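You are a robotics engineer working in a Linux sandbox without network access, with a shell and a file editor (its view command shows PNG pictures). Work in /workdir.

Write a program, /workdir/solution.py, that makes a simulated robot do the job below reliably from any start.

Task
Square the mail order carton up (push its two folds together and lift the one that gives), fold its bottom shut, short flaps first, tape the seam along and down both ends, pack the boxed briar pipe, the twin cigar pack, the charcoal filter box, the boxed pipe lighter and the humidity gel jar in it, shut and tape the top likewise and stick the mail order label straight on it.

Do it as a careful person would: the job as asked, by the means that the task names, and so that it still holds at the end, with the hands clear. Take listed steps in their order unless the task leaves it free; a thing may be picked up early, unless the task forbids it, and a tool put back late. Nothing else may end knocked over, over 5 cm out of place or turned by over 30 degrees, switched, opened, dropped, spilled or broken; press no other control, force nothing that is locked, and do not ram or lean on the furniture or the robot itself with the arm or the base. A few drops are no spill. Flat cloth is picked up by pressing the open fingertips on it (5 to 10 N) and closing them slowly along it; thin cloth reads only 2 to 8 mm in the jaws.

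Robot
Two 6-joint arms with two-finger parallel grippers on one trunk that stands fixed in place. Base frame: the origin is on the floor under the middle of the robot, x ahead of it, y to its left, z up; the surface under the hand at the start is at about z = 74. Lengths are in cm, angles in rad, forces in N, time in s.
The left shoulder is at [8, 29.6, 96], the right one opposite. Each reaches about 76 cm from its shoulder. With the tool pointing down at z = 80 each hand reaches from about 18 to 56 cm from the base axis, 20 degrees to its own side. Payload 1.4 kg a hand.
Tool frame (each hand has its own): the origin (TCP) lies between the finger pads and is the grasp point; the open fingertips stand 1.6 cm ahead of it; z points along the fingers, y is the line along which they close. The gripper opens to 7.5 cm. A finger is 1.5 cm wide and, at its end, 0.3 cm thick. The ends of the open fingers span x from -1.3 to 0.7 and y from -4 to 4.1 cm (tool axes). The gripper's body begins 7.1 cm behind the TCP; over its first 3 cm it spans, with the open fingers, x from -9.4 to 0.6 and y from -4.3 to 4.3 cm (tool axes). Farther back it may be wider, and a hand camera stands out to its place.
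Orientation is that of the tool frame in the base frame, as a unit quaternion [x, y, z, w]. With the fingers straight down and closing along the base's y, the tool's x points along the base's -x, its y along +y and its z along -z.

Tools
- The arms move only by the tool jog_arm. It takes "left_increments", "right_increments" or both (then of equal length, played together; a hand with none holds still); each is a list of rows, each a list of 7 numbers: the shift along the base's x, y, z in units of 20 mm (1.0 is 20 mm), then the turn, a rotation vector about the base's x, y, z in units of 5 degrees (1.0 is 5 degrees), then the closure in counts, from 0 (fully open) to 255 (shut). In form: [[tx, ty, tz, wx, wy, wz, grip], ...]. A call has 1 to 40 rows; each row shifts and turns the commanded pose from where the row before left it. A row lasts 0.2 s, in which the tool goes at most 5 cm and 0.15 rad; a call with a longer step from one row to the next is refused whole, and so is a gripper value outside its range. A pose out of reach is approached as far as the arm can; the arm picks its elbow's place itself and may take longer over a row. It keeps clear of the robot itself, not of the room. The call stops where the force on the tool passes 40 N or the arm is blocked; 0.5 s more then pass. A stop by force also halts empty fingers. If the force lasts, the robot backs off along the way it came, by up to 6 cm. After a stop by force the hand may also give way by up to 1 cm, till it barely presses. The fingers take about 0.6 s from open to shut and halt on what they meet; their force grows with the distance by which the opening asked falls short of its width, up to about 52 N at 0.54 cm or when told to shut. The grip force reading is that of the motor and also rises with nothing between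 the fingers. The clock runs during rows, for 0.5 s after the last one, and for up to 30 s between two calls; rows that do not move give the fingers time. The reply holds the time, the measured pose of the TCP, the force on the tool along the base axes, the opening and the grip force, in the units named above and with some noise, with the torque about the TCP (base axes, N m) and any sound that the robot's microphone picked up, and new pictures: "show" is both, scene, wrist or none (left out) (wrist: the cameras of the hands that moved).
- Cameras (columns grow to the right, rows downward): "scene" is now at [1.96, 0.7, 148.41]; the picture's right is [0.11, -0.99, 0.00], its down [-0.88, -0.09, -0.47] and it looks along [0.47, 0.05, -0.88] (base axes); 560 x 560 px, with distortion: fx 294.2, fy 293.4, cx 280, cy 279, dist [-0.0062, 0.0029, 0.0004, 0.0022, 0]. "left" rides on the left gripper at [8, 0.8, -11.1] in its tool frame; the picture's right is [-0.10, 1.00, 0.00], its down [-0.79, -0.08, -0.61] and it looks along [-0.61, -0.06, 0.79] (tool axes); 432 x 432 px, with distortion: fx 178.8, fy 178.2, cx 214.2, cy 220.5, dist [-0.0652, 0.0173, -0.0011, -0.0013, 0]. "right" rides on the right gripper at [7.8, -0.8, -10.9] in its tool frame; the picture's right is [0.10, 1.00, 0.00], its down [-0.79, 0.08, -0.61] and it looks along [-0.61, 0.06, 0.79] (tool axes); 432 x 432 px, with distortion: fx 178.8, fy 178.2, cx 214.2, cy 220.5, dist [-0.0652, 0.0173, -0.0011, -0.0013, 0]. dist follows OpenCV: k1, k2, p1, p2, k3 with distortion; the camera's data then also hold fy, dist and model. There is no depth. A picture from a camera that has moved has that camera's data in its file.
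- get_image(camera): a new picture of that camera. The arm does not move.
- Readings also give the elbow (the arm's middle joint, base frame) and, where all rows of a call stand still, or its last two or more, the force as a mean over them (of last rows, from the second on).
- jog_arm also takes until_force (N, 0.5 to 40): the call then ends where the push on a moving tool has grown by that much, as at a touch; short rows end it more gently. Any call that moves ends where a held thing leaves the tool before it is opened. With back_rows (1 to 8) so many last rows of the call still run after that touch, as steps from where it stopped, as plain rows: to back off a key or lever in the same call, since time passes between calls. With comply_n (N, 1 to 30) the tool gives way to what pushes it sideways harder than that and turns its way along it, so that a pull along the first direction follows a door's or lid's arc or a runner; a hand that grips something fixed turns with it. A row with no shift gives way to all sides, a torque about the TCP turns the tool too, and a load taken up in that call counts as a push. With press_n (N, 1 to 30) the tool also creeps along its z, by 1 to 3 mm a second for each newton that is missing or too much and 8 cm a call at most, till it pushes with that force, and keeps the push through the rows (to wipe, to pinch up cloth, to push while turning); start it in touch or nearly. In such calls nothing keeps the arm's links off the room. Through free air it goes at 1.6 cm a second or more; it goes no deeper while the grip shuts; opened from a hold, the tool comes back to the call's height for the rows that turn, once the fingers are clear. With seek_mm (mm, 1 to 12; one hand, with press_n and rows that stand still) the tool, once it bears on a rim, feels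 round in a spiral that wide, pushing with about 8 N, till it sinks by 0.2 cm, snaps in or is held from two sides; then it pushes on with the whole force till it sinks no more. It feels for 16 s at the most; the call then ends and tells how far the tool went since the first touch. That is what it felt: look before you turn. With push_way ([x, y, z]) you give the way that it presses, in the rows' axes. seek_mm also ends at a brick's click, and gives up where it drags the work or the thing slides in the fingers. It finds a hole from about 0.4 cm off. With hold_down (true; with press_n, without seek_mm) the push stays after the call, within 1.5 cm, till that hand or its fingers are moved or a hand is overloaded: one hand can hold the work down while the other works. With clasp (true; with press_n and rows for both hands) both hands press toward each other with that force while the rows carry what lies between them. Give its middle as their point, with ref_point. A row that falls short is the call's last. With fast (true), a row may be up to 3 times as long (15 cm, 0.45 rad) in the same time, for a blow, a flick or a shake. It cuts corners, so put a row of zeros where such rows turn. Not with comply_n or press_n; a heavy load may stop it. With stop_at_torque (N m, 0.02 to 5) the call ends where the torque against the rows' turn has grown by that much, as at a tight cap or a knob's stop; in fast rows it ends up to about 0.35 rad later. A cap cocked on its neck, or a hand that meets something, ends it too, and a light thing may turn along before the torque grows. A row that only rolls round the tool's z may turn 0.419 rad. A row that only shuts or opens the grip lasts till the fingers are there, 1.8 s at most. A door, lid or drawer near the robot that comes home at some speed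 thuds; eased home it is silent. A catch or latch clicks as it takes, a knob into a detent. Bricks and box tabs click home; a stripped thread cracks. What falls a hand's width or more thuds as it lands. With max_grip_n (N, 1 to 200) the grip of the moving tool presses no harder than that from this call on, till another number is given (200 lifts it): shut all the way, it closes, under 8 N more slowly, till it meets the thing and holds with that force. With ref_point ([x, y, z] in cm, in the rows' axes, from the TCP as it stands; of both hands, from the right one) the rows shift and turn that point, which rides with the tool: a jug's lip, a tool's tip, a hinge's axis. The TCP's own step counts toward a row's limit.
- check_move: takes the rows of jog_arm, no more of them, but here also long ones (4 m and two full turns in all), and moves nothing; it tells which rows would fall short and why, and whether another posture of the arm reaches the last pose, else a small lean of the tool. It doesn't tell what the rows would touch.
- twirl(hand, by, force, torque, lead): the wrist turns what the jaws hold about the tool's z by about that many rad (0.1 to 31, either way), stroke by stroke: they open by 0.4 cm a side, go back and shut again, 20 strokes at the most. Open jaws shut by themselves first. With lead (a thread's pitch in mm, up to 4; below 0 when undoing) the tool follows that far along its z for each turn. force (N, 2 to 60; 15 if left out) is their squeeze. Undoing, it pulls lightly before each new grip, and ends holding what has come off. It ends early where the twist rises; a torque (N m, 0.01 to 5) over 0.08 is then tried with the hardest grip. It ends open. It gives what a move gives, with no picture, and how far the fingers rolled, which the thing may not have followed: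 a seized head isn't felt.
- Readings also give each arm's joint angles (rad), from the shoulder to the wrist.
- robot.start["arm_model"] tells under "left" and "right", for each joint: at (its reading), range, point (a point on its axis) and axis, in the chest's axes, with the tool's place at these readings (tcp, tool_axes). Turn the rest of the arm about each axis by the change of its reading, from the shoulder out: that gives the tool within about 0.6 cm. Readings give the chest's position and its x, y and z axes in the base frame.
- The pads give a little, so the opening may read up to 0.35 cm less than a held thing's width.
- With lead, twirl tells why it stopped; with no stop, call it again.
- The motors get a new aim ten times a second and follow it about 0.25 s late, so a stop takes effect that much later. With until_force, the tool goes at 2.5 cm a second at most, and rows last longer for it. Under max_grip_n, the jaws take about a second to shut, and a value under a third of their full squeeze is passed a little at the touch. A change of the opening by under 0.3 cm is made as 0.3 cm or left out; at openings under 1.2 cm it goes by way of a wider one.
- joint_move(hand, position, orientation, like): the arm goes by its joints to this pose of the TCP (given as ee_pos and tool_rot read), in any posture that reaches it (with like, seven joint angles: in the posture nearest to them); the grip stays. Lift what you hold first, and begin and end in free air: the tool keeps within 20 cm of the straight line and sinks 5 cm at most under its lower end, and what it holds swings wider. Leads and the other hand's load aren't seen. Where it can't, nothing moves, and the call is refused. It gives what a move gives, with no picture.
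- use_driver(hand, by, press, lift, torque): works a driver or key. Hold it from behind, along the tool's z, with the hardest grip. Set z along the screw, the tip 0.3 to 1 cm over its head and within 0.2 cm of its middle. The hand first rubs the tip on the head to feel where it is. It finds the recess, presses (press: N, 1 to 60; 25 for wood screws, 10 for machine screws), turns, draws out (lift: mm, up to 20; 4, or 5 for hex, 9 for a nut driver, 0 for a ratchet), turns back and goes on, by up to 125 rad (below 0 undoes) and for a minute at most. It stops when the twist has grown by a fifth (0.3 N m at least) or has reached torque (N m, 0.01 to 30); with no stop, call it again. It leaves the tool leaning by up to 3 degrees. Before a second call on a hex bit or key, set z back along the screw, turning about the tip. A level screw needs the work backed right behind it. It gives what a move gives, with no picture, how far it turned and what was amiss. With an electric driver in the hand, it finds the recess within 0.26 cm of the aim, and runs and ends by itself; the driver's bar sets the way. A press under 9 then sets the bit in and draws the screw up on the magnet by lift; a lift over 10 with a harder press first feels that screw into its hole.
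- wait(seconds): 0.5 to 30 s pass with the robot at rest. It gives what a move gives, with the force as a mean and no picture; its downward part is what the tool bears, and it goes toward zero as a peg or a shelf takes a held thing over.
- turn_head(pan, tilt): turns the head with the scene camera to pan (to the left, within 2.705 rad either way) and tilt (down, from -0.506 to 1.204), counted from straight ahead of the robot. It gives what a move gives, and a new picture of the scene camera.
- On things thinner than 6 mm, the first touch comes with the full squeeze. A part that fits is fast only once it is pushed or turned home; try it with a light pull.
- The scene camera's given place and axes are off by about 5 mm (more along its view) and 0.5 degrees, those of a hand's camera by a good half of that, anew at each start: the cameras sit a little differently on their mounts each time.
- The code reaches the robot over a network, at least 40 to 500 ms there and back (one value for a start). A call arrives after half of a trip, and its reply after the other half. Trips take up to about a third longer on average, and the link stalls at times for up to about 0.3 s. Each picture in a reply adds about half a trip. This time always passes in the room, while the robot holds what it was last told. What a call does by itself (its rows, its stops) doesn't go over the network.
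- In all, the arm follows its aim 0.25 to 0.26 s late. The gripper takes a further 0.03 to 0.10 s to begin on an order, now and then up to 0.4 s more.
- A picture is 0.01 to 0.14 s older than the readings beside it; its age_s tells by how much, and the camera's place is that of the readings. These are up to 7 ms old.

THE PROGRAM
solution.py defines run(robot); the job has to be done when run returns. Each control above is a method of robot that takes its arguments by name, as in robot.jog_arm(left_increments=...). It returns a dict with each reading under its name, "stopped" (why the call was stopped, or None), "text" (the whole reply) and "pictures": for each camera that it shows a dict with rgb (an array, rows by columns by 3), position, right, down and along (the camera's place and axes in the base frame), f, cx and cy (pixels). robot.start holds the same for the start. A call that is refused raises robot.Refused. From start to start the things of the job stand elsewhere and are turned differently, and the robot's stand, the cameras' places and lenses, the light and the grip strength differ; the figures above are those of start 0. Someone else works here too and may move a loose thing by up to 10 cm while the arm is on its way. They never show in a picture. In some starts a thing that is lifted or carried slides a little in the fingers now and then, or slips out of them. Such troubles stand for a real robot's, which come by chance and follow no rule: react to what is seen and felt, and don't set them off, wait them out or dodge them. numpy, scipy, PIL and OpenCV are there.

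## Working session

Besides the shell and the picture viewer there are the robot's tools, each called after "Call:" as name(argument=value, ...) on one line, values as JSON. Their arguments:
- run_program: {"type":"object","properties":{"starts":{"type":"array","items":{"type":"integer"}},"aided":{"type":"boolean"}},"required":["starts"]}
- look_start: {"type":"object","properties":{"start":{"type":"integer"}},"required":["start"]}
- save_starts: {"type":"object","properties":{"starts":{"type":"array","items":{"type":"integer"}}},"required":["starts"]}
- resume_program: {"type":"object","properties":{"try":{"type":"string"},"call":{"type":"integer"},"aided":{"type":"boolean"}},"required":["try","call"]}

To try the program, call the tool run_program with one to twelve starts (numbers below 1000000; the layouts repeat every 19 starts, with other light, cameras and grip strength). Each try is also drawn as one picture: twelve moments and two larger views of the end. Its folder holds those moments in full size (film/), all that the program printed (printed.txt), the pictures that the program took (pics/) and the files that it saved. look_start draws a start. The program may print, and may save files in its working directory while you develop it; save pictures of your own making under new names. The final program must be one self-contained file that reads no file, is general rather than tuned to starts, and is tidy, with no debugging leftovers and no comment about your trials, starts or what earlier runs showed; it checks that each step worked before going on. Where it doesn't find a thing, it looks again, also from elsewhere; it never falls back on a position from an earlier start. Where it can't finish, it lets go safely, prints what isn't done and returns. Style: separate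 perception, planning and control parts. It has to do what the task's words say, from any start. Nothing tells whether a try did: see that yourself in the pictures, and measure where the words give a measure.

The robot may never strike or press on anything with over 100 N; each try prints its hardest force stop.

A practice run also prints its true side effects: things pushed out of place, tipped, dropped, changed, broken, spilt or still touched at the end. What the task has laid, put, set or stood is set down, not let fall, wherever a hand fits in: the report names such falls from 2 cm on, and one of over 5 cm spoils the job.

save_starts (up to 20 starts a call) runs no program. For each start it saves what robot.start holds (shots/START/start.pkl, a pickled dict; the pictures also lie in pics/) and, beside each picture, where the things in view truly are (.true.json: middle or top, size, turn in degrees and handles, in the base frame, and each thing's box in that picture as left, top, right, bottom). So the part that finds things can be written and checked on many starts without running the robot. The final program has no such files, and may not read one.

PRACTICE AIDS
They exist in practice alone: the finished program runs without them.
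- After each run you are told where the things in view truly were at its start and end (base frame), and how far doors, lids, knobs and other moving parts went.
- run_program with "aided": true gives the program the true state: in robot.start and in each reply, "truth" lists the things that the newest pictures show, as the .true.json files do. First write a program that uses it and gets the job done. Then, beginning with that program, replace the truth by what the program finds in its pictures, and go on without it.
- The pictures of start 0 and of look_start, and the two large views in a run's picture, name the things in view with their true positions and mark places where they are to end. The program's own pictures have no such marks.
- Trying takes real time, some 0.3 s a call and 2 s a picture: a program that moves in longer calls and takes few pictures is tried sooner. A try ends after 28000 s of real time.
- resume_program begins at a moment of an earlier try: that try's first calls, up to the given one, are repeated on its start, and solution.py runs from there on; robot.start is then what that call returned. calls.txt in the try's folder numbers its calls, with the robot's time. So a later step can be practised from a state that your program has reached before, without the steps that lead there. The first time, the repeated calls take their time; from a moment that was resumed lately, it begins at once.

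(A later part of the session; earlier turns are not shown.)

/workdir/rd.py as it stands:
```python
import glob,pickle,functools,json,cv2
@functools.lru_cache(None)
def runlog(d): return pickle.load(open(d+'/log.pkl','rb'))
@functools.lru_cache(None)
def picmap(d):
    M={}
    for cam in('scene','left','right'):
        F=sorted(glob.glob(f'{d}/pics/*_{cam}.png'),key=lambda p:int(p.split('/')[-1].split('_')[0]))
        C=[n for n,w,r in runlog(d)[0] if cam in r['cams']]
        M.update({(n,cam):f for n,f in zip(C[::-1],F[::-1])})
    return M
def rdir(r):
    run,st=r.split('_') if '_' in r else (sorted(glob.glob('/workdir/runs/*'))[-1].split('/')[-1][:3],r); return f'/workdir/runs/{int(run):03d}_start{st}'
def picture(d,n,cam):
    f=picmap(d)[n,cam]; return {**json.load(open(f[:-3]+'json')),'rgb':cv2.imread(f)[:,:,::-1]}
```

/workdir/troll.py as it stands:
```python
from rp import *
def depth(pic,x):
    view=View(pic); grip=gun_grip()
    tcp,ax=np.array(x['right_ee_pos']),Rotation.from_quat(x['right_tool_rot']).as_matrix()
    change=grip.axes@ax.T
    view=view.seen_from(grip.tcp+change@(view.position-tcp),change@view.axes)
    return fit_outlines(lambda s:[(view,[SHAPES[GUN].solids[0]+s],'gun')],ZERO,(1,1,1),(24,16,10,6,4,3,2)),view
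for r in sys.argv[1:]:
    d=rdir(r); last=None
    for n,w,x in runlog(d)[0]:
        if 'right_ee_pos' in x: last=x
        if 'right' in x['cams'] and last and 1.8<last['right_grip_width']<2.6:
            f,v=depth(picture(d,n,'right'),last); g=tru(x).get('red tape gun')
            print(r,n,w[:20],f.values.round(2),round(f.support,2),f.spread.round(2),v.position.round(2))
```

```bash
cd /workdir && cat src/20_vision.py src/30_calibration.py; cat rp.py tr.py
```

```text
# ======================================================================================
# Perception: pictures and outline fitting
# ======================================================================================

# Ranges of hue, saturation and brightness, with the table's white as 1.
COLOURS = {
    "card": ((18, 48), (0.27, 1), (0.06, 9)),
    "red": ((-20, 14), (0.42, 1), (0.07, 9)),
    "gun": ((-20, 44), (0.5, 1), (0.15, 9)),
    "yellow": ((41, 66), (0.52, 1), (0.35, 9)),
    "green": ((68, 160), (0.25, 1), (0.06, 9)),
    "blue": ((205, 240), (0.15, 1), (0.12, 9)),
    "cream": ((-20, 62), (0.06, 0.6), (0.3, 9)),
    "ivory": ((-20, 62), (0.065, 0.31), (0.3, 9)),
    "print": ((-20, 25), (0.12, 1), (0.15, 9)),
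    "dark": ((-60, 300), (0, 0.55), (0, 0.58)),
    "white": ((-60, 300), (0, 0.2), (0.58, 9)),
}

LETTERED = "red", "green", "blue", "yellow", "ivory"


class View:
    """A picture, balanced to the white of the room, with the camera that took it."""

    def __init__(self, picture):
        self.position = np.array(picture["position"], float)
        self.axes = frame(np.array(picture["along"], float), np.array(picture["right"], float))
        self.focal = np.array([picture["f"], picture.get("fy", picture["f"])], float)
        self.centre = np.array([picture["cx"], picture["cy"]], float)
        self.distortion = np.array(picture.get("dist", np.zeros(5)), float)
        rgb = np.asarray(picture["rgb"], np.float32)
        self.rgb = (rgb / self.white_of(rgb)).astype(np.float32)
        self.bleached = (rgb.max(-1) > 252) & (self.rgb.mean(-1) > 1)
        self.light = self.rgb ** 2.2
        self.hsv = cv2.cvtColor(cv2.GaussianBlur(self.rgb, (0, 0), 0.6), cv2.COLOR_RGB2HSV)
        self.hidden = np.zeros(rgb.shape[:2], np.float32)
        self.masks = {}

    @staticmethod
    def white_of(rgb):
        pixels = rgb[::3, ::3].reshape(-1, 3) + 1
        level = pixels.mean(1)
        tint = np.log(pixels / level[:, None])
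        bright = (level > np.percentile(level, 60)) & (pixels.max(1) < 255)
        cast = ZERO
        for radius in (0.25, 0.1, 0.05):
            near = bright & (norm(tint - cast) < radius)
            cast = np.median(tint[near], 0) if near.any() else cast
        return np.exp(cast + (0.012, 0, -0.012)) * np.percentile(level, 92)

    def seen_from(self, position, axes):
        other = copy.copy(self)
        other.position, other.axes = position, axes
        return other

    def brush(self, radius):
        """A square of pixels that reaches about so far on the table."""
        return np.ones((2 * int(radius * self.focal[0] / max(self.position[2] - TABLE_Z, 15)) + 1,) * 2)

    def mask(self, colour):
        """Where a colour shows. Round its red print, ivory may be bleached by the light."""
        if colour not in self.masks:
            hue = (self.hsv[..., 0] + 60) % 360 - 60
            inside = np.ones_like(hue)
            for values, (low, high) in zip((hue, self.hsv[..., 1], self.hsv[..., 2]), COLOURS[colour]):
                inside *= (values >= low) & (values <= high)
            if colour == "ivory":
                inside = np.maximum(inside, self.bleached * cv2.dilate(self.mask("print"), self.brush(1.7)))
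            self.masks[colour] = cv2.morphologyEx(inside, cv2.MORPH_CLOSE, self.brush(0.45 * (colour in LETTERED)))
        return self.masks[colour]

    def project(self, points):
        """Pixels of points; those far out of the field of view land outside the picture."""
        local = (points - self.position) @ self.axes
        depth = np.maximum(local[..., 2], 0.5 * norm(local[..., :2]) + 1e-6)
        x, y = local[..., 0] / depth, local[..., 1] / depth
        k1, k2, p1, p2, k3 = self.distortion
        r = x * x + y * y
        gain = 1 + r * (k1 + r * (k2 + r * k3))
        bent = np.stack([x * gain + 2 * p1 * x * y + p2 * (r + 2 * x * x),
                         y * gain + 2 * p2 * x * y + p1 * (r + 2 * y * y)], -1)
        return bent * self.focal + self.centre

    def on_level(self, pixels, z):
        """Where the rays through pixels meet the height z."""
        flat = (np.asarray(pixels, float).reshape(-1, 1, 2) - self.centre) / self.focal
        flat = cv2.undistortPoints(flat, np.eye(3), self.distortion).reshape(-1, 2)
        rays = np.c_[flat, np.ones(len(flat))] @ self.axes.T
        return self.position + rays * (z - self.position[2]) / np.minimum(rays[:, 2:], -1e-3)

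    @staticmethod
    def sample(image, pixels, outside=0.0):
        grid = np.asarray(pixels, np.float32)
        values = cv2.remap(image, grid.reshape(len(grid), -1, 2), None, cv2.INTER_LINEAR,
                           borderMode=cv2.BORDER_CONSTANT, borderValue=outside)
        return values.reshape(grid.shape[:-1] + image.shape[2:])

    def silhouette(self, solids, border=0):
        image = np.zeros_like(self.hidden)
        for solid in solids:
            cv2.fillConvexPoly(image, cv2.convexHull(np.int32(8 * self.project(solid))), 1, shift=3)
        return cv2.dilate(image, np.ones((2 * border + 1,) * 2))

    def without(self, solids, border=0):
        """The view with all that lies behind the solids marked as hidden."""
        other = copy.copy(self)
        other.hidden = np.maximum(self.hidden, self.silhouette(solids, border))
        return other

    def without_clutter(self, boxes, thing, colour):
        """Hides the boxes that stand before a thing, and of those behind it what has its colour."""
        rays = np.linspace(self.position, np.vstack(thing), 70)[:-2]
        other = self.without([box for box in boxes if gaps(rays, [box]).min() < 1 and box[:, 2].max() > TABLE_Z + 2])
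        alike = self.silhouette(boxes) * self.mask(colour) * (1 - self.silhouette(thing, 2))
        other.hidden = np.maximum(other.hidden, cv2.dilate(alike, np.ones((5, 5))))
        return other

    def without_balls(self, centres, radii):
        rays = centres - self.position
        front = (rays @ self.axes[:, 2] > 1) & (norm(rays) > 1.3 * radii)
        ring = cylinder(0, 0, 1, (0,))[::2]
        return self.without([self.position + ray + radius * ring @ frame(ray, self.axes[:, 0]).T
                             for ray, radius in zip(rays[front], radii[front])], 2)

    def visible(self, pixels):
        return self.sample(self.hidden, pixels, outside=1.0) < 0.01

    def share(self, colour, points):
        """The share of the visible points that show a colour; NaN if few are visible."""
        pixels = self.project(points)
        seen = self.visible(pixels)
        return float(self.sample(self.mask(colour), pixels)[seen].mean()) if seen.mean() > 0.3 else np.nan


class Outline:
    """Points on the silhouette of convex solids, matched to the edges of a colour in a view."""

    def __init__(self, view, solids, colour, reach):
        self.first, self.second, self.part = self.trace(view, solids)
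        self.count = 0
        self.normals = self.targets = np.zeros((0, 2))
        if len(self.part):
            self.match(view, solids, colour, reach)

    @staticmethod
    def trace(view, solids):
        def flatten(points):
            rays = points - view.position
            return rays[:, :2] / np.maximum(-rays[:, 2:], 0.5)

        vertices = np.vstack(solids)
        flat = flatten(vertices)
        first, second, part, hulls, offset = [], [], [], [], 0
        for solid in solids:
            hull = offset + cv2.convexHull(flat[offset:offset + len(solid)].astype(np.float32),
                                           returnPoints=False)[:, 0]
            offset += len(solid)
            hulls.append(flat[hull])
            for i, j in zip(hull, np.roll(hull, -1)):
                length = norm(vertices[i] - vertices[j])
                count = int(np.clip(length / 0.8 + 0.5, 0, 60))
                first += [i] * count
                second += [j] * count
                part += list((np.arange(count) + 0.5) / max(count, 1))
        first, second, part = np.array(first, int), np.array(second, int), np.array(part)[:, None]
        along = flat[second] - flat[first] + 1e-9
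        beside = flatten(vertices[first] * (1 - part) + vertices[second] * part)
        free = np.ones(len(part), bool)
        for step in (0.004, 0.02):
            probes = beside + step * unit(along[:, ::-1] * (1, -1))
            for hull in hulls[:len(hulls) * (len(hulls) > 1)]:
                edges, rays = np.roll(hull, -1, 0) - hull, probes[:, None] - hull
                free &= ~(edges[:, 0] * rays[..., 1] > edges[:, 1] * rays[..., 0]).all(1)
        return first[free], second[free], part[free]

    def pixels(self, view, solids, shift=0.0):
        vertices, part = np.vstack(solids), self.part + shift
        return view.project(vertices[self.first] * (1 - part) + vertices[self.second] * part)

    def match(self, view, solids, colour, reach):
        pixels = self.pixels(view, solids)
        along = unit(self.pixels(view, solids, 1e-3) - pixels + 1e-12)
        normals = along[:, ::-1] * (-1, 1)
        steps = np.arange(-reach - 3, reach + 3.1, 0.5)
        lines = pixels[:, None] + steps[:, None] * normals[:, None]
        shades = sum(view.sample(view.light, lines + k * along[:, None]) for k in (-1, 0, 1)) / 3
        inside, seen = view.sample(view.mask(colour), lines), view.visible(lines)

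        def at(values, k):
            return values[:, 6 + k:len(steps) - 6 + k]

        def slope(k):
            return norm(at(shades, k + 1) + at(shades, k + 2) - at(shades, k - 1) - at(shades, k - 2))

        before, peak, after = slope(-1), slope(0), slope(1)
        border = np.maximum(at(inside, -3), at(inside, -5)) * (1 - at(inside, 5))
        score = np.sqrt(peak) * (border > 0.5) * (peak >= before) * (peak >= after)
        score *= at(seen, -5) * at(seen, 5) * np.exp(-0.5 * (steps[6:-6] / reach) ** 2)
        best = np.arange(len(pixels)), score.argmax(1)
        fine = 0.25 * (after - before)[best] / ((2 * peak - after - before)[best] + 1e-6)
        found = score[best] > 0.3
        self.count = int(view.visible(pixels).sum())
        self.targets = (pixels + (steps[6:-6][best[1]] + fine)[:, None] * normals)[found]
        self.normals = normals[found]
        self.first, self.second, self.part = self.first[found], self.second[found], self.part[found]

    def misses(self, view, solids):
        return ((self.pixels(view, solids) - self.targets) * self.normals).sum(1)


@dataclass
class Fit:
    values: np.ndarray
    support: float
    spread: np.ndarray


def fit_outlines(model, guess, doubt, reaches=(12, 8, 5, 3, 2, 2), prior=None):
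    """Fits the values of model(values) -> [(view, solids, colour)] to the views' edges.

    The fit's support is the share of the visible outline that lies on an edge.
    """
    values, doubt = np.array(guess, float), np.array(doubt, float)
    prior = values.copy() if prior is None else prior
    for reach in reaches:
        outlines = [Outline(*term, reach) for term in model(values)]

        def misses(trial):
            return np.concatenate([line.misses(*term[:2]) for line, term in zip(outlines, model(trial))])

        miss = misses(values)
        slopes = np.stack([(misses(values + step) - miss) / 1e-3 for step in 1e-3 * np.diag(doubt)], 1)
        change, scale = np.zeros(len(values)), max(0.25 * reach, 0.5)
        for widen in (3, 2, 1.5, 1, 1):
            weights = 1 / (1 + ((miss + slopes @ change) / (scale * widen)) ** 2) ** 2 / (2 * scale) ** 2
            normal = slopes.T @ (slopes * weights[:, None]) + np.eye(len(values))
            change = -np.linalg.solve(normal, slopes.T @ (weights * miss) + (values - prior) / doubt)
        values += change * doubt
    hits = (np.abs(misses(values)) < 1.2).sum()
    return Fit(values, hits / max(sum(line.count for line in outlines), 12),
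               np.sqrt(np.diag(np.linalg.inv(normal))) * doubt)


# ======================================================================================
# Perception: calibration of the cameras and arms
# ======================================================================================

HEAD_DOUBT = (0.5, 0.5, 0.9, 0.5, 0.5, 0.5)
JOINT_DOUBT, SHIFT_DOUBT, MOUNT_DOUBT = (0.2, 0.25, 0.25, 2.5, 2.5, 2.5), (0.1,) * 3, (0.25, 0.25, 0.4, 0.28, 0.28, 0.28)
ARM_DOUBT = JOINT_DOUBT + SHIFT_DOUBT + MOUNT_DOUBT


def corrected(view, errors):
    """The view with its camera shifted and turned, both in the camera's own axes."""
    return view.seen_from(view.position + view.axes @ errors[:3], view.axes @ from_rotvec(np.radians(errors[3:])))


@functools.lru_cache(maxsize=None)
def middle_postures(hand):
    arm = Arm(hand)
    joints, _ = arm.posture(arm.shoulder + rot_z(np.array([-30, 0, 30])) @ (36, 0, -11), np.array([DOWN] * 3))
    return joints, arm.chain(joints)[0].mean(0)


def calibrated_arm(hand, errors):
    """The readings are right on average in the middle of the arm's range; the wrist is off."""
    offsets = np.radians(errors[:6] + 0.31 * errors[4] * np.eye(6)[0])
    joints, middle = middle_postures(hand)
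    return Arm(hand, offsets, middle - Arm(hand).chain(joints + offsets)[0].mean(0) + errors[6:9])


@dataclass
class Sight:
    """A picture of a hand's camera, with the joint readings that go with it."""
    hand: str
    view: View
    joints: np.ndarray

    def corrected(self, errors):
        arm = calibrated_arm(self.hand, errors)
        read_tcp, read_axes, _, _ = Arm(self.hand).chain(self.joints)
        tcp, axes, _, _ = arm.chain(self.joints + arm.offsets)
        change = axes @ read_axes.T
        view = self.view.seen_from(tcp + change @ (self.view.position - read_tcp), change @ self.view.axes)
        return corrected(view, errors[9:])


def calibrate(scene, sights, places):
    """Finds the errors that make all cameras agree about where the things lie.

    Gives the errors by camera, or None if the views could not be matched.
    """
    def shown(view):
        return [name for name in places if name == FLAT or view.visible(view.project(places[name].at()[None])).all()]

    def terms(view, names, spots):
        return [term for name in names for term in outline_terms(view, name, spots[name])]

    def hand_terms(hand, errors, spots):
        return [term for sight in sights if sight.hand == hand
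                for term in terms(sight.corrected(errors), shown(sight.view), spots)]

    def all_terms(values):
        spots = {name: Place(*spot) for name, spot in zip(places, values[36:].reshape(-1, 3))}
        return (terms(corrected(scene, values[:6]), places, spots) + hand_terms(LEFT, values[6:21], spots)
                + hand_terms(RIGHT, values[21:36], spots))

    loose = JOINT_DOUBT + (0.7,) * 3
    rough = [fit_outlines(lambda values: hand_terms(hand, np.r_[values, np.zeros(6)], places),
                          np.zeros(9), loose, (30, 22, 15, 10, 7, 5)) for hand in SIDE]
    spots = np.ravel([[*place] for place in places.values()])
    guess = np.r_[np.zeros(6), rough[0].values, np.zeros(6), rough[1].values, np.zeros(6), spots]
    fit = fit_outlines(all_terms, guess, HEAD_DOUBT + ARM_DOUBT * 2 + (3, 3, 5) * len(places), (5, 4, 3, 2),
                       prior=np.r_[np.zeros(36), spots])
    if min(part.support for part in rough) < 0.15 or fit.support < 0.45:
        return None
    return {"scene": fit.values[:6], LEFT: fit.values[6:21], RIGHT: fit.values[21:36]}


"""replay of perception states"""
import lib,sys
from lib import *
from rd import *
def states(r): return runlog(rdir(r))[1]
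def replay(r,call):
    d=rdir(r); n,kind,nv,a,st=[s for s in runlog(d)[1] if s[0]==call][0]; D=pickle.loads(st); H=D.pop('hands')
    for h,x in H.items(): x.arm.shift=x.arm.shoulder-Arm(h).shoulder
    job=Job.__new__(Job); job.__dict__.update(D); b=job.body=Body.__new__(Body); b.hands,b.left,b.right=H,H[LEFT],H[RIGHT]
    L={k:x for k,w,x in runlog(d)[0]}; cams=[(k,L[k]['cams'][0]) for k in range(n-nv+1,n+1)]
    class R:
        def get_image(s,camera): return {'pictures':{camera:picture(d,[k for k,c in cams if c==camera][0],camera)}}
    b.robot=R(); return job,job.look(*[c for k,c in cams[1:]]),a,tru(L[cams[0][0]])
"""roller offset / gun skew per taping call: tr.py RUN..."""
import sys,glob,re
from rd import *
from lib import *
for d in sorted(sum((glob.glob(f'/workdir/runs/{r}_start*') for r in sys.argv[1:]),[])):
    try: L=runlog(d)[0]
    except Exception: continue
    S={int(m[1]):Place(*map(float,m[2].split(','))) for m in re.finditer(r'(\d+) +SEE 1 \((.*?)\)',open(d+'/out.txt').read())}
    out=[];last=-99;C=None
    for n,w,r in L:
        T=tru(r); C=S.get(n) or C
        if w.startswith(('roll_tape','mount_edge')) or re.fullmatch(r'tape\d+',w) and 'red tape gun' in T and C and C.local(np.array(T['red tape gun']['centre']))[1]>18:
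            g=T.get('red tape gun'); c=T.get('carton')
            if n-last>8: out.append(f'|{n}')
            last=n
            if g:
                F=Place(*c['centre'][:2],c['yaw']+90) if c else C; F=min((F.sub(8.67),F.sub(-8.67)),key=lambda f:norm(f.at()-C.at())) if c else C
                p,h=F.local(np.array([g['centre'],g['handles'][0]]))
                out.append(f"{p[0]+1.5*(p[0]-h[0]):.1f}/{np.degrees((p[0]-h[0])/9.6):.0f}"+'?'*(not c)+(r.get('heard') or '').replace('rip','r').replace('snap','S').replace(', ',''))
    print(d.split('/')[-1].replace('start',''),' '.join(out).replace(' |','\n      |'))
```

```bash
cd /workdir && export OMP_NUM_THREADS=1 && python3 tr.py 094 && python3 troll.py 094_240 094_241 094_242 094_243 094_244 094_245 094_246 094_247 094_248 094_249 094_250 094_251 2>&1 | cut -c1-110
```

```text
094_240 |206 0.1/0 -0.5/-0r -0.5/0r -0.2/1rr -0.4/1rrr 0.1/-0r -0.7/-5r -0.8/-7
      |425 0.3/1 0.6/2rSr -0.1/1r -0.1/1rr -0.0/1rrr 0.3/-1r 0.2/-1rSr -0.6/-2
094_241 |155 0.3/-1 -0.3/-1r 0.1/-0rr 0.2/-0rr 0.3/-1rrr 1.1/-2r 0.7/-2r -0.0/-4
      |373 1.6/3 1.6/4
094_242 |168 1.4/3 1.4/4r 1.3/3r 1.3/4rr 1.3/3rrr 2.2/3 1.6/2 1.5/0
      |213 0.5/0 -0.3/0r -0.4/0r 0.4/0rr 0.1/-0rrr 1.3/-0rr 0.9/-1r -0.1/-3
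      |434 1.5/1 1.3/1rSr -0.5/-2 1.3/1r 1.2/1rr 0.4/0rrr 0.9/-1r 0.6/-1rSr -0.3/-3
094_243 |218 -0.2/0 -0.2/1r -0.4/0r -0.2/1rr -0.5/0rrr -0.0/-1r -0.2/-1r -1.0/-2
      |452 -0.1/0 -0.3/0rSr -2.3/-3 -0.4/0r -0.2/0rr -0.7/-1rrr 0.1/-2r -0.5/-3rSr -0.8/-3
094_244 |252 0.4/0 0.2/1r -0.3/0r -0.0/0r 0.0/1rrr 0.3/-2r 0.0/-2r 0.1/-1
      |501 1.0/4 1.2/4rSr 0.9/3r 1.2/4rr 1.2/4rrr 1.3/1rr 1.0/1rSr 0.8/1
094_245 |286 0.2/1 -0.1/2r 0.0/2r 0.3/2rr -0.0/1rrr 0.8/1r 0.1/-1r -0.5/-2
      |548 0.2/1 0.1/1rSr -1.9/-3r 0.3/1r 0.1/1rr -0.1/0rrr 0.4/-1r -0.3/-2rSr -0.4/-2
094_246 |228 0.0/0 -0.2/1r -0.5/-0r -0.2/0rr -0.1/0rrr 0.6/-1rr 0.3/-3r -0.1/-4
      |449 0.2/0 0.4/1rSr 0.1/1r 0.3/1rr -0.0/0rrr 0.5/-1r -0.0/-2rSr -0.7/-3
094_247 |222 0.3/2 0.3/3r 0.2/3r 0.2/2rr -0.1/2rrr 0.5/0r 0.4/1r -0.6/-2
      |445 0.4/2 0.8/3rSr 0.4/1r 0.3/1rr 0.2/1rrr 0.6/-0rr 0.6/0rSr -0.2/-2
094_248 |200 -0.1/-0 0.0/0r 0.1/1r 0.2/0rr -0.1/-1rrr 0.9/-0r 0.7/-1r -0.2/-2
      |435 0.2/1 0.5/1rSr -0.2/-0r 0.0/0rr -0.2/-0rrr 0.1/-2r -0.2/-2rSr -0.4/-3
094_249 |227 0.8/2 1.0/2r 1.0/2r 1.2/3rr 1.3/2rrr 1.8/1r 1.4/0 0.8/-2
      |272 0.6/-1 0.1/-0r -0.3/-1r 0.5/-0rr 0.3/-1rrr 1.1/-2r 0.8/-2r 0.1/-2
      |494 0.3/-1 0.4/0rSr 0.4/-0r 0.4/-0rr 0.3/-1rrr 0.6/-2r 0.1/-3rSr 0.0/-2
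094_250 |167 0.3/0 0.2/0r 0.3/0r 0.3/1rr -0.4/0rrr 0.3/-1r 0.2/-1r -0.1/-2
      |391 0.8/-1 0.9/-0rSr 1.0/0r 0.7/0rr 0.1/-1rrr 0.9/-2r 0.4/-2rSr -0.4/-3
094_251 |202 0.4/-0 0.2/0r -0.2/-0r 0.0/-0rr 0.4/-0rrr 1.0/-1r 0.6/-2r -0.1/-3
      |449 -0.1/-0 0.2/1rSr -0.1/-0r 0.1/0rr 0.3/0rrr 0.8/-2r 0.8/-1rSr 0.1/-3
```

```bash
cd /workdir && cat src/50_layout.py src/35_world.py; cat devrun.py
```

```text
# ======================================================================================
# Planning: the layout of the work
# ======================================================================================

BOTTOM, TOP = "bottom", "top"
CLOSED, AJAR = (90, 90, 90, 90), (37, 86, 44, 86)
OPENED_SHEAR = 48
# The carton slides into its taping place as its long flaps are pressed shut.
PRESSING_OFFSET = {BOTTOM: (2.2, -2.0, 6), TOP: (0.5, -0.8, 2)}
# The empty carton, which stands on its flaps, gives way sideways as the tape gun nears the seam's end.
SEAM_DRIFT = {BOTTOM: -0.7, TOP: -0.2}
DEEPEST_FOLD, SPRING_BACK = {BOTTOM: 140, TOP: 110}, 0.53
ORIGIN = Place(0, 0, 0, 0)
BLOCK = corners((-WIDTH / 2, WIDTH / 2), (-LENGTH / 2, LENGTH / 2), (0, WALL + FLAP))
LYING_BLOCK = corners((-WALL / 2 - FLAP, WALL / 2), (-LENGTH / 2, LENGTH / 2), (0, WIDTH))


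def standing(place, end):
    """The square carton that stands with the given end up and open."""
    return Carton(place, lower=CLOSED if end == TOP else (0, 0, 0, 0))


@functools.lru_cache(maxsize=None)
def slot_grasp(name):
    """The left hand's grasps, each at the cost of fitting the hand into the carton at the good's slot."""
    gesture, carton = grasp(LEFT, name), standing(ORIGIN, TOP)
    balls, rooms = hand_balls(SIDE[LEFT], SHAPES[name].size[1] + 1), []
    for style in range(len(gesture.ways)):
        aims = gesture.way(style, ORIGIN.sub(*SLOTS[name]))["set"]
        rooms.append((gaps(np.array([aim.tcp + balls[:, :3] @ aim.axes.T for aim in aims]), carton.solids) - balls[:, 3]).min())
    return gesture.only(costs=gesture.costs + shortfall(np.array(rooms) + 0.3, 1.0))


def packing_grasp(name, arm, carton):
    """The grasps with which a good can be set into its slot, and for each how the good is turned there."""
    gesture, slot = grasp(LEFT, name), carton.place.sub(*SLOTS[name])
    turns = np.unique([style["yaw"] for style in gesture.styles])
    costs = np.array([gesture.only("set").rate(arm, slot.sub(yaw=yaw), TRUNK, carton.solids) for yaw in turns])
    return gesture.only("enter", costs=costs.min(0) * (1 + 4 * (costs.min(0) > costs.min() + 1))), turns[costs.argmin(0)]


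def flap_lift(carton):
    """The gesture that stands the lying carton up, its frame, and that frame's offset from the new place."""
    back, height = carton.height - WALL / 2, WIDTH * sind(carton.shear) + 1.5 * BOARD
    return lift_flap(back, height), carton.place.sub(left=-WIDTH * cosd(carton.shear)), WIDTH / 2 + 0.2 - back - height


def beside_tape_gun(gesture, arms, rim):
    """A gesture of the left hand, at the cost of staying clear of the gun's run. Arms that push need more room."""
    run, pressing = run_tape(), gesture is press_long_flaps()
    early = [("press", 1.0, ("enter", "first wall", "first half"))]
    late = [("enter", 2.5, ("second half",)), ("press", 4.5, ("second edge", "second wall", "cut", "leave"))]
    for part, margin, meanwhile in early if pressing else late:
        centres, radii = run.only(*meanwhile).swept(arms[RIGHT], rim, 0)
        gesture = gesture.only("enter", costs=gesture.only(part).rate(arms[LEFT], rim, other=(centres, radii + margin * (radii > 0))))
    return gesture


def near(place):
    return lambda spot: norm(spot.at() - place.at()) / 60 + abs(spot.yaw - place.yaw) / 200


class Layout:
    """Where the carton is opened, set up, folded, taped and laid down, and the room that this takes."""

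    def __init__(self, world, arms):
        self.world, self.arms = world, arms
        self.setting, self.folding, self.taping, self.berths, self.busy = {}, {}, {}, {}, []
        for end in (BOTTOM, TOP):
            rim = (0, 0, 0, standing(ORIGIN, end).height)
            gestures = [hold_far_flap().only("rest"), pinch_near_flap(), fold_short_flap(RIGHT, DEEPEST_FOLD[end]),
                        bridge_short_flaps(), draw_far_flap()]
            self.folding[end] = self.reserve([BLOCK], range(0, 31, 5), [(gesture, rim) for gesture in gestures])
            demands = [(hold_far_flap(), rim), (fold_short_flap(LEFT, DEEPEST_FOLD[end]), rim)]
            demands += [(slot_grasp(name).only("set"), slot) for name, slot in SLOTS.items() if end == TOP]
            self.setting[end] = self.reserve([BLOCK], range(-30, 31, 5), demands, bias=near(self.folding[end]))
            before = (*PRESSING_OFFSET[end], rim[3])
            demands = [(pinch_near_flap().only("rest", "leave"), before), (press_long_flaps(), before),
                       *((run_tape(), np.add(rim, (0, 0, turned, 0))) for turned in (0, 5 if end == BOTTOM else 2))]
            demands += {BOTTOM: [(tongs(hand).only("enter"), ()) for hand in SIDE],
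                        TOP: [(carry_label().only("lay", "rub"), np.add(rim, LABEL_SPOT))]}[end]
            blocks = [BLOCK, *ORIGIN.sub(*PRESSING_OFFSET[end]).put([BLOCK])]
            self.taping[end] = self.reserve(blocks, range(40, 59 if end == BOTTOM else 62, 3), demands, functools.partial(self.steadying, end), bias=self.crossing)
        lift = self.lift_to_setting(Carton(ORIGIN, lying=True, lower=CLOSED), TOP)
        demands = [(tongs(hand).only("lower", costs=tongs(hand).only("enter").rate(arms[hand], self.taping[BOTTOM])), ())
                   for hand in SIDE] + [(lift, ())]
        self.lying = self.reserve([LYING_BLOCK], range(-10, 41, 10), demands, bias=near(self.taping[BOTTOM].toward(self.setting[TOP], 0.5)))
        self.opening = self.reserve_for_opening(world.places[FLAT])
        for name in (CIGARS, PIPE):
            self.berths[name] = self.reserve_berth(name)

    @property
    def packing_block(self):
        return self.setting[TOP].put([BLOCK])

    def crossing(self, spot):
        """The cost of a seam that points at the left arm, so that the tape gun ends its run there."""
        return 1.2 * shortfall(spot.local(self.arms[LEFT].shoulder)[0] + 4, 20)

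    def steadying(self, end, spot):
        return beside_tape_gun(steady_carton(), self.arms, standing(spot.sub(yaw=-3), end).rim).costs.min()

    def room_for_goods(self, spots):
        return TABLE_SIZE[1] / 2 - self.world.table.local(np.array([spot.at() for spot in spots]))[:, 1]

    def reserve(self, blocks, yaws, demands, extra=None, support=None, bias=None):
        spots, obstacles = spots_around(np.arange(34, 52, 2), np.arange(-24, 13, 2), yaws), self.world.obstacles(but=(FLAT, *GOODS))
        costs = footing(self.world, spots, blocks, obstacles, support=support)
        for name in GOODS:
            costs += [0.15 * (gaps(self.world.places[name].at(), spot.put(blocks)) < 6) for spot in spots]
        costs += 0.5 * shortfall(self.room_for_goods(spots), 48)
        if bias:
            costs += [bias(spot) for spot in spots]
        place, _ = choose_place(spots, costs, demands, self.arms, obstacles, extra)
        self.keep_clear(place.put(blocks), [(gesture, place.sub(*offset)) for gesture, offset in demands])
        return place

    def lift_to_setting(self, carton, end):
        """The lift of the lying carton, at the cost of setting it down in its place."""
        rim, obstacles = standing(self.setting[end], end).rim, self.world.obstacles(but=(FLAT, *GOODS))
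        return flap_lift(carton)[0].only(costs=hold_far_flap().rate(self.arms[RIGHT], rim, obstacles))

    def reserve_for_opening(self, flat):
        lying = Carton(ORIGIN, lying=True, shear=OPENED_SHEAR)
        lift, (_, start, ahead) = self.lift_to_setting(lying, BOTTOM), flap_lift(lying)
        demands = [(push_fold(hand).only("enter", "brace", "crack", "open", "leave"), ()) for hand in SIDE] + [(lift, tuple(start))]
        sheet, back = SHAPES[FLAT].bounds, lying.height - WALL / 2
        obstacles, near_by = self.world.obstacles(but=(FLAT, *GOODS)), self.world.bounds(but=(FLAT, *GOODS))

        def on_the_way(spot):
            stations = [flat.toward(spot, part) for part in np.linspace(0, 1, 7)]
            costs = [np.max([drag(hand, True).rate(self.arms[hand], station, obstacles) for station in stations[::3]], 0) for hand in SIDE]
            return np.min(costs, 1).sum() + 2 * shortfall(min(gaps(*station.put([filled(sheet, 1.5)]), near_by).min() for station in stations[1:]), 1.0)

        place = self.reserve(sheet, range(-30, 21, 5), demands, on_the_way, corners((-6, back), (-12, 12), (0,)), bias=near(flat))
        edge = corners((back - 6, back), (-LENGTH / 2, LENGTH), (3, 5))
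        sweep = [place.sub(*start).toward(self.setting[BOTTOM].sub(ahead), part).put([edge])[0] for part in np.linspace(0.2, 1, 5)]
        self.keep_clear(sweep + flat.toward(place, 0.5).put(sheet) + self.setting[BOTTOM].sub(left=5).put([BLOCK]))
        return place

    def keep_clear(self, boxes, gestures=()):
        points = filled(boxes, 2.5)
        self.busy.append(np.c_[points, np.full(len(points), 1.0)])
        for gesture, place in gestures:
            arm = self.arms[gesture.hand]
            style = gesture.rate(arm, place, self.world.obstacles(but=(FLAT, *GOODS))).argmin()
            self.busy.append(np.c_[gesture.swept(arm, place, style)])

    def staging_spots(self, name):
        spots = spots_around(np.arange(20, 68, 2.5), np.arange(4, 62, 2.5), (0,) if name == JAR else range(-90, 90, 30))
        return [spot for spot in spots if self.world.room_on_table(spot.at()) > 3]

    def reserve_berth(self, name):
        """Keeps room for a long box, from where it can be packed."""
        spots, obstacles = [self.world.places[name]] + self.staging_spots(name), self.world.obstacles(but=(FLAT, *GOODS))
        costs = 3 * self.hindrance(name, spots) + footing(self.world, spots, SHAPES[name].bounds, obstacles)
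        costs[1:] += 0.3 + self.room_for_goods(spots[1:]) / 100
        return choose_place(spots, costs, [(self.grasp_for_packing(name), ())], self.arms, obstacles + self.packing_block)[0]

    def hindrance(self, name, spots):
        """How much a good is in the way of the work, or of another good's berth, on each spot."""
        berths = [filled(spot.put(SHAPES[other].bounds), 2.5) for other, spot in self.berths.items() if other != name]
        balls = np.vstack(self.busy + [np.pad(points, ((0, 0), (0, 1))) for points in berths])
        balls = balls[balls[:, 2] - balls[:, 3] < TABLE_Z + 7]
        return np.array([shortfall((gaps(balls[:, :3], spot.put(SHAPES[name].bounds)) - balls[:, 3]).min(), 3.0) for spot in spots])

    def grasp_for_packing(self, name):
        return packing_grasp(name, self.arms[LEFT], standing(self.setting[TOP], TOP))[0]

    def is_aside(self, name):
        return self.hindrance(name, [self.world.places[name]])[0] < 0.4

    def is_handy(self, name):
        """Whether a good can be packed from where it lies."""
        gesture, obstacles = self.grasp_for_packing(name), self.world.obstacles(but=(FLAT, name)) + self.packing_block
        return gesture.rate(self.arms[LEFT], self.world.places[name], obstacles).min() < gesture.costs.min() + 0.7

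    def plan_shift(self, name, gesture, spots, costs, next_gesture, slack=DOABLE, reserved=()):
        """A spot to which the gesture can carry a thing, and at which the next gesture is done well."""
        arm, obstacles = self.arms[gesture.hand], self.world.obstacles(but=(name,), carton=True)
        taken = gesture.only(costs=gesture.rate(arm, self.world.places[name], obstacles))
        if taken.costs.min() > DOABLE:
            return None
        obstacles = self.world.obstacles(but=(name, FLAT)) if spots[0].z > TABLE_Z else [*obstacles, *reserved]
        costs = costs + footing(self.world, spots, SHAPES[name].bounds, obstacles, room=3.2)
        spot, cost = choose_place(spots, costs, [(taken, ()), (next_gesture, ())], self.arms, obstacles)
        if cost > taken.costs.min() + next_gesture.costs.min() + slack:
            return None
        return gesture.only(costs=gesture.rate(arm, spot, obstacles)), spot

    def plan_staging(self, name):
        """Puts a good aside, if the carton is still flat, and best where it is handy for packing."""
        place, take, early = self.world.places[name], grasp(LEFT, name, level=False).only("enter"), FLAT in self.world.places
        spots = self.staging_spots(name)
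        costs = 3 * early * self.hindrance(name, spots) + [norm(spot.at() - place.at()) / 300 for spot in spots]
        wishes = [(self.grasp_for_packing(name), 0.9 if early else DOABLE, self.packing_block)]
        if early and not self.is_aside(name):
            slack = 3 * self.hindrance(name, [place])[0]
            wishes += [(take, min(slack, 1.5), self.packing_block), (take, slack)]
        return next(filter(None, (self.plan_shift(name, take, spots, costs, *wish) for wish in wishes)), None)

    def plan_handover(self, name):
        """The right hand lays a good on the flat carton, within the left one's reach."""
        if FLAT not in self.world.places:
            return None
        spots = spots_around(range(-4, 9, 3), range(-10, 9, 3), (0,) if name == JAR else range(-90, 90, 30))
        spots = [on_flat_carton(self.world.places[FLAT], *spot) for spot in spots]
        return self.plan_shift(name, grasp(RIGHT, name, level=False).only("enter"), spots, 0, grasp(LEFT, name).only("enter"))

    def is_in_reach(self, name):
        obstacles = self.world.obstacles(but=(name,), carton=True)
        return grasp(LEFT, name, level=False).only("enter").rate(self.arms[LEFT], self.world.places[name], obstacles).min() < DOABLE

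    def plan_rake(self, name):
        """The gesture that draws a good nearer, and its frame."""
        place, plans = self.world.places[name], []
        for hand, turned in itertools.product(SIDE, range(-45, 46, 15)):
            toward = replace(place, yaw=heading(place.at() - self.arms[hand].shoulder) + turned)
            length, width, height = SHAPES[name].size
            askew = 0 if name == JAR else toward.yaw - place.yaw
            gesture = rake(hand, 0.5 / max(abs(cosd(askew)) / length, abs(sind(askew)) / width), height)
            cost = gesture.rate(self.arms[hand], toward, self.world.obstacles(but=(name,), carton=True)).min()
            drawn = [Place(*(toward.at(-way)[:2]), place.yaw) for way in (2, 4)]
            cost += 0.1 * footing(self.world, drawn, SHAPES[name].bounds, self.world.obstacles(but=(name,)), room=1).sum()
            plans.append((cost + 0.5 * abs(cosd(askew)) + 0.3 * (hand == RIGHT), gesture, toward))
        return min(plans, key=lambda plan: plan[0])[1:]

    def better_place(self, yaws, gestures, offset, movers):
        """A place that suits gestures at an offset from the rim so much better that it pays to move the carton; or None."""
        carton, obstacles = self.world.carton, self.world.obstacles()
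        rim = np.array([0, 0, 0, carton.height])
        spots = spots_around(np.arange(34, 52, 2), np.arange(-30, 13, 2), yaws)
        costs = footing(self.world, spots, [BLOCK], obstacles) + [near(carton.place)(spot) for spot in spots]
        demands = [(gesture, rim + offset) for gesture in gestures]
        demands += [(mover.only(costs=mover.rate(self.arms[mover.hand], carton.rim)), rim) for mover in movers]
< truncated lines 236-265 >
...=========================================================
# Perception: keeping track of the carton and the other things
# ======================================================================================

@dataclass
class Carton:
    """The opened carton. It stands or lies; `upper` are the flaps that point up or to the robot."""
    place: Place
    lying: bool = False
    shear: float = 90.0
    upper: tuple = (0, 0, 0, 0)
    lower: tuple = (0, 0, 0, 0)

    @property
    def height(self):
        return WALL + (FLAP if self.lower[1] < 45 else BOARD / 2)

    @property
    def play(self):
        """How far the shear may have changed unseen: the walls stay square only once they are."""
        return 1 if self.shear > 80 else 15

    @property
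    def rim(self):
        """The frame at the height of the upper hinges, in the middle of the carton once it is square."""
        return self.place.sub(WIDTH / 2 * (sind(self.shear) - 1), -WIDTH / 2 * cosd(self.shear), up=self.height)

    @property
    def solids(self):
        if self.lying:
            return self.place.put(lying_solids(self.shear, self.upper, self.lower))
        return self.place.sub(up=self.height - WALL / 2).put(tube_solids(self.shear, self.upper, self.lower))

    def but(self, **changes):
        return replace(self, **changes)

    def under(self, place):
        """The carton that stands with its rim's frame over a place."""
        return self.but(place=place.sub(WIDTH / 2 * (1 - sind(self.shear)), WIDTH / 2 * cosd(self.shear)), lying=False)


def fit_carton(views, guess):
    """Fits place, shear and bends to the outline."""
    def carton(values):
        sway = values[8] * np.array([1, 0, -1, 0])
        return guess.but(place=Place(*values[:3]), shear=values[3], upper=tuple(values[4:8]),
                         lower=tuple(guess.lower + sway))

    bends = [0.5 if bend > 87 else 6 for bend in guess.upper]
    fit = fit_outlines(lambda values: [(view, carton(values).solids, "card") for view in views],
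                       [*guess.place, guess.shear, *guess.upper, 0], [2, 2, 6, guess.play, *bends, 3], (14, 10, 7, 5, 3, 2, 2))
    return fit.support, carton(fit.values)


def overlay_carton(view, guess, table):
    """Shifts, turns and shears the guess until its silhouette covers the most card."""
    room = view.silhouette(table.put([np.vstack([TABLE_TOP, TABLE_TOP + 25 * Z])]))
    evidence = cv2.pyrDown((2 * view.mask("card") * room - 1) * (1 - view.hidden))
    middle = guess.place.at(up=guess.height / 2)
    pixel = view.project(middle)
    reach = int(7 * view.focal[0] / norm(middle - view.position))
    trials = []
    for turned, shear in itertools.product(range(-30, 31, 6), np.arange(-(guess.play // 5), guess.play // 5 + 1) * 10):
        trial = guess.but(place=guess.place.sub(yaw=turned), shear=max(guess.shear + shear, 3))
        scores = cv2.matchTemplate(np.pad(evidence, reach), cv2.pyrDown(view.silhouette(trial.solids)), cv2.TM_CCORR)
        _, score, _, spot = cv2.minMaxLoc(scores)
        x, y, _ = view.on_level(pixel + 2 * (np.array(spot) - reach), middle[2])[0]
        trials.append((score, trial.but(place=Place(x, y, trial.place.yaw))))
    return max(trials, key=lambda trial: trial[0])[1]


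class World:
    """Where the table, the carton and the other things were last seen."""

    def __init__(self):
        self.errors = {"scene": np.zeros(6), LEFT: np.zeros(15), RIGHT: np.zeros(15)}
        self.table = None
        self.carton = None
        self.places = {}

    @property
    def boards(self):
        return self.carton.solids if self.carton else []

    def solids(self, but=()):
        solids = [solid for name, place in self.places.items() if name not in but for solid in place.put(SHAPES[name].solids)]
        return solids + self.boards

    def bounds(self, but=()):
        return [box for name, place in self.places.items() if name not in but for box in place.put(SHAPES[name].bounds)]

    @staticmethod
    def with_rest(name, place):
        """A thing, and the flat carton if the place is on that."""
        return (name, FLAT) if place and place.z > TABLE_Z else (name,)

    def fit(self, views, name, guess):
        return fit_thing(views, name, guess, self.bounds(self.with_rest(name, guess)) + self.boards)

    def obstacles(self, but=(), carton=False):
        """The loose things, the robot's trunk and whatever may stand beyond the table's edges."""
        depth, width = TABLE_SIZE / 2 + 10
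        walls = [corners((depth, depth + 30), (-width, width), (-74, 100))]
        walls += [corners((10 - depth, depth), (side * width, side * (width + 30)), (-74, 100)) for side in (1, -1)]
        return self.bounds(but) + self.table.put(walls) + TRUNK + self.boards * carton

    def room_on_table(self, points):
        return (TABLE_SIZE / 2 - np.abs(self.table.local(points)[..., :2])).min(-1)

    def survey(self, scene, names):
        """Looks for things in the scene camera's view and tells which were not found."""
        self.table = self.table or find_table(scene)
        if self.table is None:
            return list(names)
        missing = []
        for name in names:
            areas = [self.places[name], None] if name in self.places else [None]
            if name in GOODS and FLAT in self.places:
                areas += [on_flat_carton(self.places[FLAT], 0, left) for left in (2, -18)]
            for near in areas:
                place = find_thing(scene, name, self.table, self.solids(but=self.with_rest(name, near)), near)
                if place and name != LEAFLET:
                    place = self.fit([scene], name, place)
                if place:
                    self.places[name] = place
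                    break
            else:
                missing.append(name)
        return missing

    def confirm(self, views, name):
        """Refines the place of a thing and tells whether it still lies there. For a good, the hand's view comes first."""
        for some in [views] * (name not in GOODS) + [[view] for view in views[::-1]]:
            place = self.fit(some, name, self.places[name])
            if place:
                self.places[name] = place
                return True
        return False

    def follow_carton(self, views, guesses=()):
        """Refines the carton's place and shape, also from other guesses, and tells whether it was found."""
        def unobstructed(view):
            clutter = view.silhouette(self.bounds(), 1) * (1 - view.silhouette(self.carton.solids, 2))
            other = copy.copy(view)
            other.hidden = np.maximum(view.hidden, clutter * cv2.dilate(view.mask("card"), np.ones((3, 3))))
            return other

        views, guesses = [unobstructed(view) for view in views], (self.carton, *guesses)
        fits = [fit_carton(views, guess) for guess in guesses]
        if len(fits) > 1 or fits[0][0] < 0.75:
            fits += [fit_carton(views, overlay_carton(views[0], guess, self.table)) for guess in guesses]
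        support, carton = max(fits, key=lambda fit: fit[0])
        if support > 0.45:
            self.carton = carton
        return support > 0.45


def shows_tape(view, rim):
    """Whether the seam has a stronger colour than the flaps beside it, all along."""
    def saturation(across, along):
        points, = rim.put([corners(across, along + np.array([-0.5, 0, 0.5]), (0.3,))])
        return np.median(view.sample(view.hsv, view.project(points))[:, 1])

    return all(saturation((-1, 0, 1), along) > saturation((-6, -5, 5, 6), along) + 0.06 for along in np.linspace(-10, 10, 9))


def shows_inside(view, name, carton):
    """Whether a patch of a good's colour is seen through the carton's opening."""
    mouth = view.silhouette(carton.rim.put([corners((1 - WIDTH / 2, WIDTH / 2 - 1), (1 - LENGTH / 2, LENGTH / 2 - 1), (FLAP,))]))
    pixels = (view.mask(SHAPES[name].colour) * mouth * (1 - view.hidden)).sum()
    return pixels * (norm(view.position - carton.place.at()) / view.focal[0]) ** 2 > 14


def shows_label(view, place):
    return view.share("white", *place.put([corners(range(-2, 6), range(-3, 4), (0,))])) > 0.4


def fit_label(view, guess):
    """The place of the label on the carton, or None."""
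    fit = fit_outlines(lambda values: [(view, Place(*values, guess.z).put([LABEL]), "white")], [*guess], (2, 2, 15), (6, 4, 3, 2, 2))
    place = Place(*fit.values, guess.z)
    return place if shows_label(view, place) else None


"""dev wrapper: logs calls, checkpoints stages"""
import lib,traceback,time,os
from lib import *
SH={'left wall':'W','right wall':'W','left bottom flap':'lb','right bottom flap':'rb','front bottom flap':'nb','back bottom flap':'fb','left top flap':'lt','right top flap':'rt','back top flap':'nt','front top flap':'ft'}
Hand.adrift=False
TN={**NAMES,GUN:'red tape gun',FEEDER:'label'}
v=lambda a:'('+','.join('%.1f'%x for x in a)+')'
def where():
    S=traceback.extract_stack(); a=[f for f in S if '80_job' in f.filename and f.name!='push_against_hold'][-1:]+[f for f in S if '70_sk' in f.filename][-1:]
    return '/'.join(f'{f.name[:10]}{f.lineno}' for f in a)
class Proxy:
    def __init__(s,robot,show): s.r=robot; s.start=robot.start; s.Refused=robot.Refused; s.n=0; s.out=open('out.txt','w',buffering=1); s.T=tru(robot.start); s.ang={}; s.show=show; s.log=[]; s.stage=0
    def say(s,*a): print(s.n,*a,file=s.out)
    def __getattr__(s,name):
        def call(**k):
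            w=where()
            if name=='jog_arm' and s.stage in s.show and not any(x in w for x in('/go','get_r')): k['show']='scene'
            rep=getattr(s.r,name)(**k); s.n+=1; T=tru(rep); s.T=T; s.log.append((s.n,w,{**{a:b for a,b in rep.items() if a not in('pictures','text')},'cams':list(rep.get('pictures') or ())}))
            rep.pop('truth',0); return rep
        return call
    def angles(s):
        o=''
        for n,k in SH.items():
            if n in s.T and abs(s.T[n]['now']-s.ang.get(k,0))>2.5: s.ang[k]=s.T[n]['now']; o+=f' {k}{s.ang[k]:.0f}'
        return o
def carton_err(c,T):
    M=np.array([b.mean(0) for b in c.solids[::3]]); E=[M[norm(M-t['centre']).argmin()]-t['centre'] for n,t in T.items() if n.endswith('wall') or n=='carton']
    return v(np.mean(E,0))+'%.1f'%norm(np.array(E)).max() if E else '?'
def peer(job,P):
    for h,sd in SIDE.items():
        def build(az,el,roll):
            eye=rot_z(sd*az)@rot_x(sd*el)@(0,sd*20,0); cam=frame(np.array([-.61,-.06*sd,.79]),np.array([-.1*sd,1,0]))
            return {'enter':[Aim(eye+(0,sd*12.5,-4),frame(-eye,np.cross(-eye,Z))@rot_z(roll)@cam.T,WIDE,ref=np.array([8,.8*sd,-11.]))]}
        g=Gesture(h,build,az=(0,20,-20,40,55),el=(35,48,58),roll=range(0,360,20)); c=g.rate(job.arms[h],job.rim(),job.world.obstacles(carton=True))
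        if c.min()<1.5:
            with contextlib.suppress(Trouble): job.travel(h,g.way(c.argmin(),job.rim())['enter'][0]); job.sight(h); P.say('PEER',h); job.park(h)
def make(last=99,show=(),resume=None,hook=None,once=(),at=None):
    def run(robot):
        P=Proxy(robot,show); states=[]; take=Body.take
        def take2(b,rep,mv):
            was={h:(H.aim,H.wanted.copy(),H.readings,H.width) for h,H in b.hands.items()}
            try: return take(b,rep,mv)
            finally:
                o=''
                for h,H in b.hands.items():
                    a,_,q,wd=was[h]
                    if np.abs(q-H.readings).max()>.01 or abs(wd-H.width)>.1: o+=f' {h[0].upper()}{v(H.pose().point-a.point)}'+(f'w{H.width:.2f}' if abs(wd-H.width)>.1 else '')
                w=where(); ang=P.angles(); hd=(rep.get('heard') or '').replace('rip, ','r')+''.join(re.findall(r'out of reach.*?\((.*?)\)',rep['text']))
                if '/go' not in w and 'get_r' not in w or ang or hd or rep['stopped']: P.say(w+o+ang,hd,rep['stopped'] or '')
        Body.take=take2
        def state(): return pickle.dumps({**{k:x for k,x in job.__dict__.items() if k not in('body','layout')},'hands':job.body.hands})
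        fc=World.follow_carton
        def fc2(w,views,*a,**k):
            states.append((P.n,'carton',len(views),a,state())); e=carton_err(w.carton,P.T); r=fc(w,views,*a,**k); c=w.carton
            P.say('  SEE',int(r),v(c.place),'s%.0f'%c.shear+'L'*c.lying,np.int32(c.upper),'err',e,'>',carton_err(c,P.T)); return r
        World.follow_carton=fc2
        def err(w,n):
            if TN.get(n) not in P.T or n not in w.places: return 0,''
            t=P.T[TN[n]]; p=w.places[n]; e=[p.x-t['centre'][0],p.y-t['centre'][1],0 if n==JAR else wrap(p.yaw-t['yaw'],90)]; return max(abs(e[0]),abs(e[1]),abs(e[2])/7),n[:3]+v(e)
        cf=World.confirm
        def cf2(w,views,n):
            states.append((P.n,'confirm',len(views),(n,),state())); r=cf(w,views,n); P.say('  CONFIRM',n,int(r),v(w.places[n]),err(w,n)[1]); return r
        World.confirm=cf2
        sv=World.survey
        def sv2(w,sc,names):
            states.append((P.n,'survey',1,(list(names),),state())); r=sv(w,sc,names); bad=[e for m,e in(err(w,n) for n in names) if m>.5]
            if r or bad and w.errors['scene'].any(): P.say('  SURVEY missing',r,*bad)
            return r
        World.survey=sv2
        ch=Worker.choose
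        def ch2(j,g,p,*a):
            c=j.rate(g,p,*a); P.say('  plan',where().split('/')[0],g.hand[0],'%.1f'%c.min(),*g.styles[c.argmin()].values()); return ch(j,g,p,*a)
        Worker.choose=ch2
        lib.print=lambda *a:P.say('PRINT',*a)
        first=0
        if resume:
            first=resume[1]; n,d,hands=pickle.load(open(glob.glob(f'/workdir/runs/{resume[0]}/ck{first}_*.pkl')[0],'rb')); P.n=n
            if at:
                D=pickle.loads([s for s in pickle.load(open(f'/workdir/runs/{resume[0]}/log.pkl','rb'))[1] if s[0]==at][0][-1]); hands=D.pop('hands'); d.update(D); P.n=at; d['layout'].world=d['world']
            job=Job.__new__(Job); job.__dict__.update(d); b=job.body=Body.__new__(Body); b.robot,b.hands,b.left,b.right,b.heard=P,hands,hands[LEFT],hands[RIGHT],''
        else: job=Job(P)
        try:
            if hook: hook(job,P)
            for k,(name,step) in list(enumerate(job.steps().items()))[first:last+2]:
                pickle.dump((P.n,{a:b for a,b in job.__dict__.items() if a!='body'},job.body.hands),open(f'ck{k}_{P.n}.pkl','wb'))
                if k>last: break
                P.stage=k; P.say('=====',k,name); [job.attempt(f) if k not in once else f() for f in step]
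                if k==1: L=job.layout; P.say('layout',*(v(p) for p in(L.opening,L.setting[BOTTOM],L.folding[BOTTOM],L.taping[BOTTOM],L.lying,L.setting[TOP],L.folding[TOP],L.taping[TOP])))
            P.say('END ok')
            if last>=14: peer(job,P)
        except Trouble as e: P.say('END TROUBLE',e); P.get_image(camera='scene'); P.say(P.angles())
        except Exception: P.say('END ERROR',traceback.format_exc()[-900:])
        pickle.dump((P.log,states),open('log.pkl','wb'))
    return run
```

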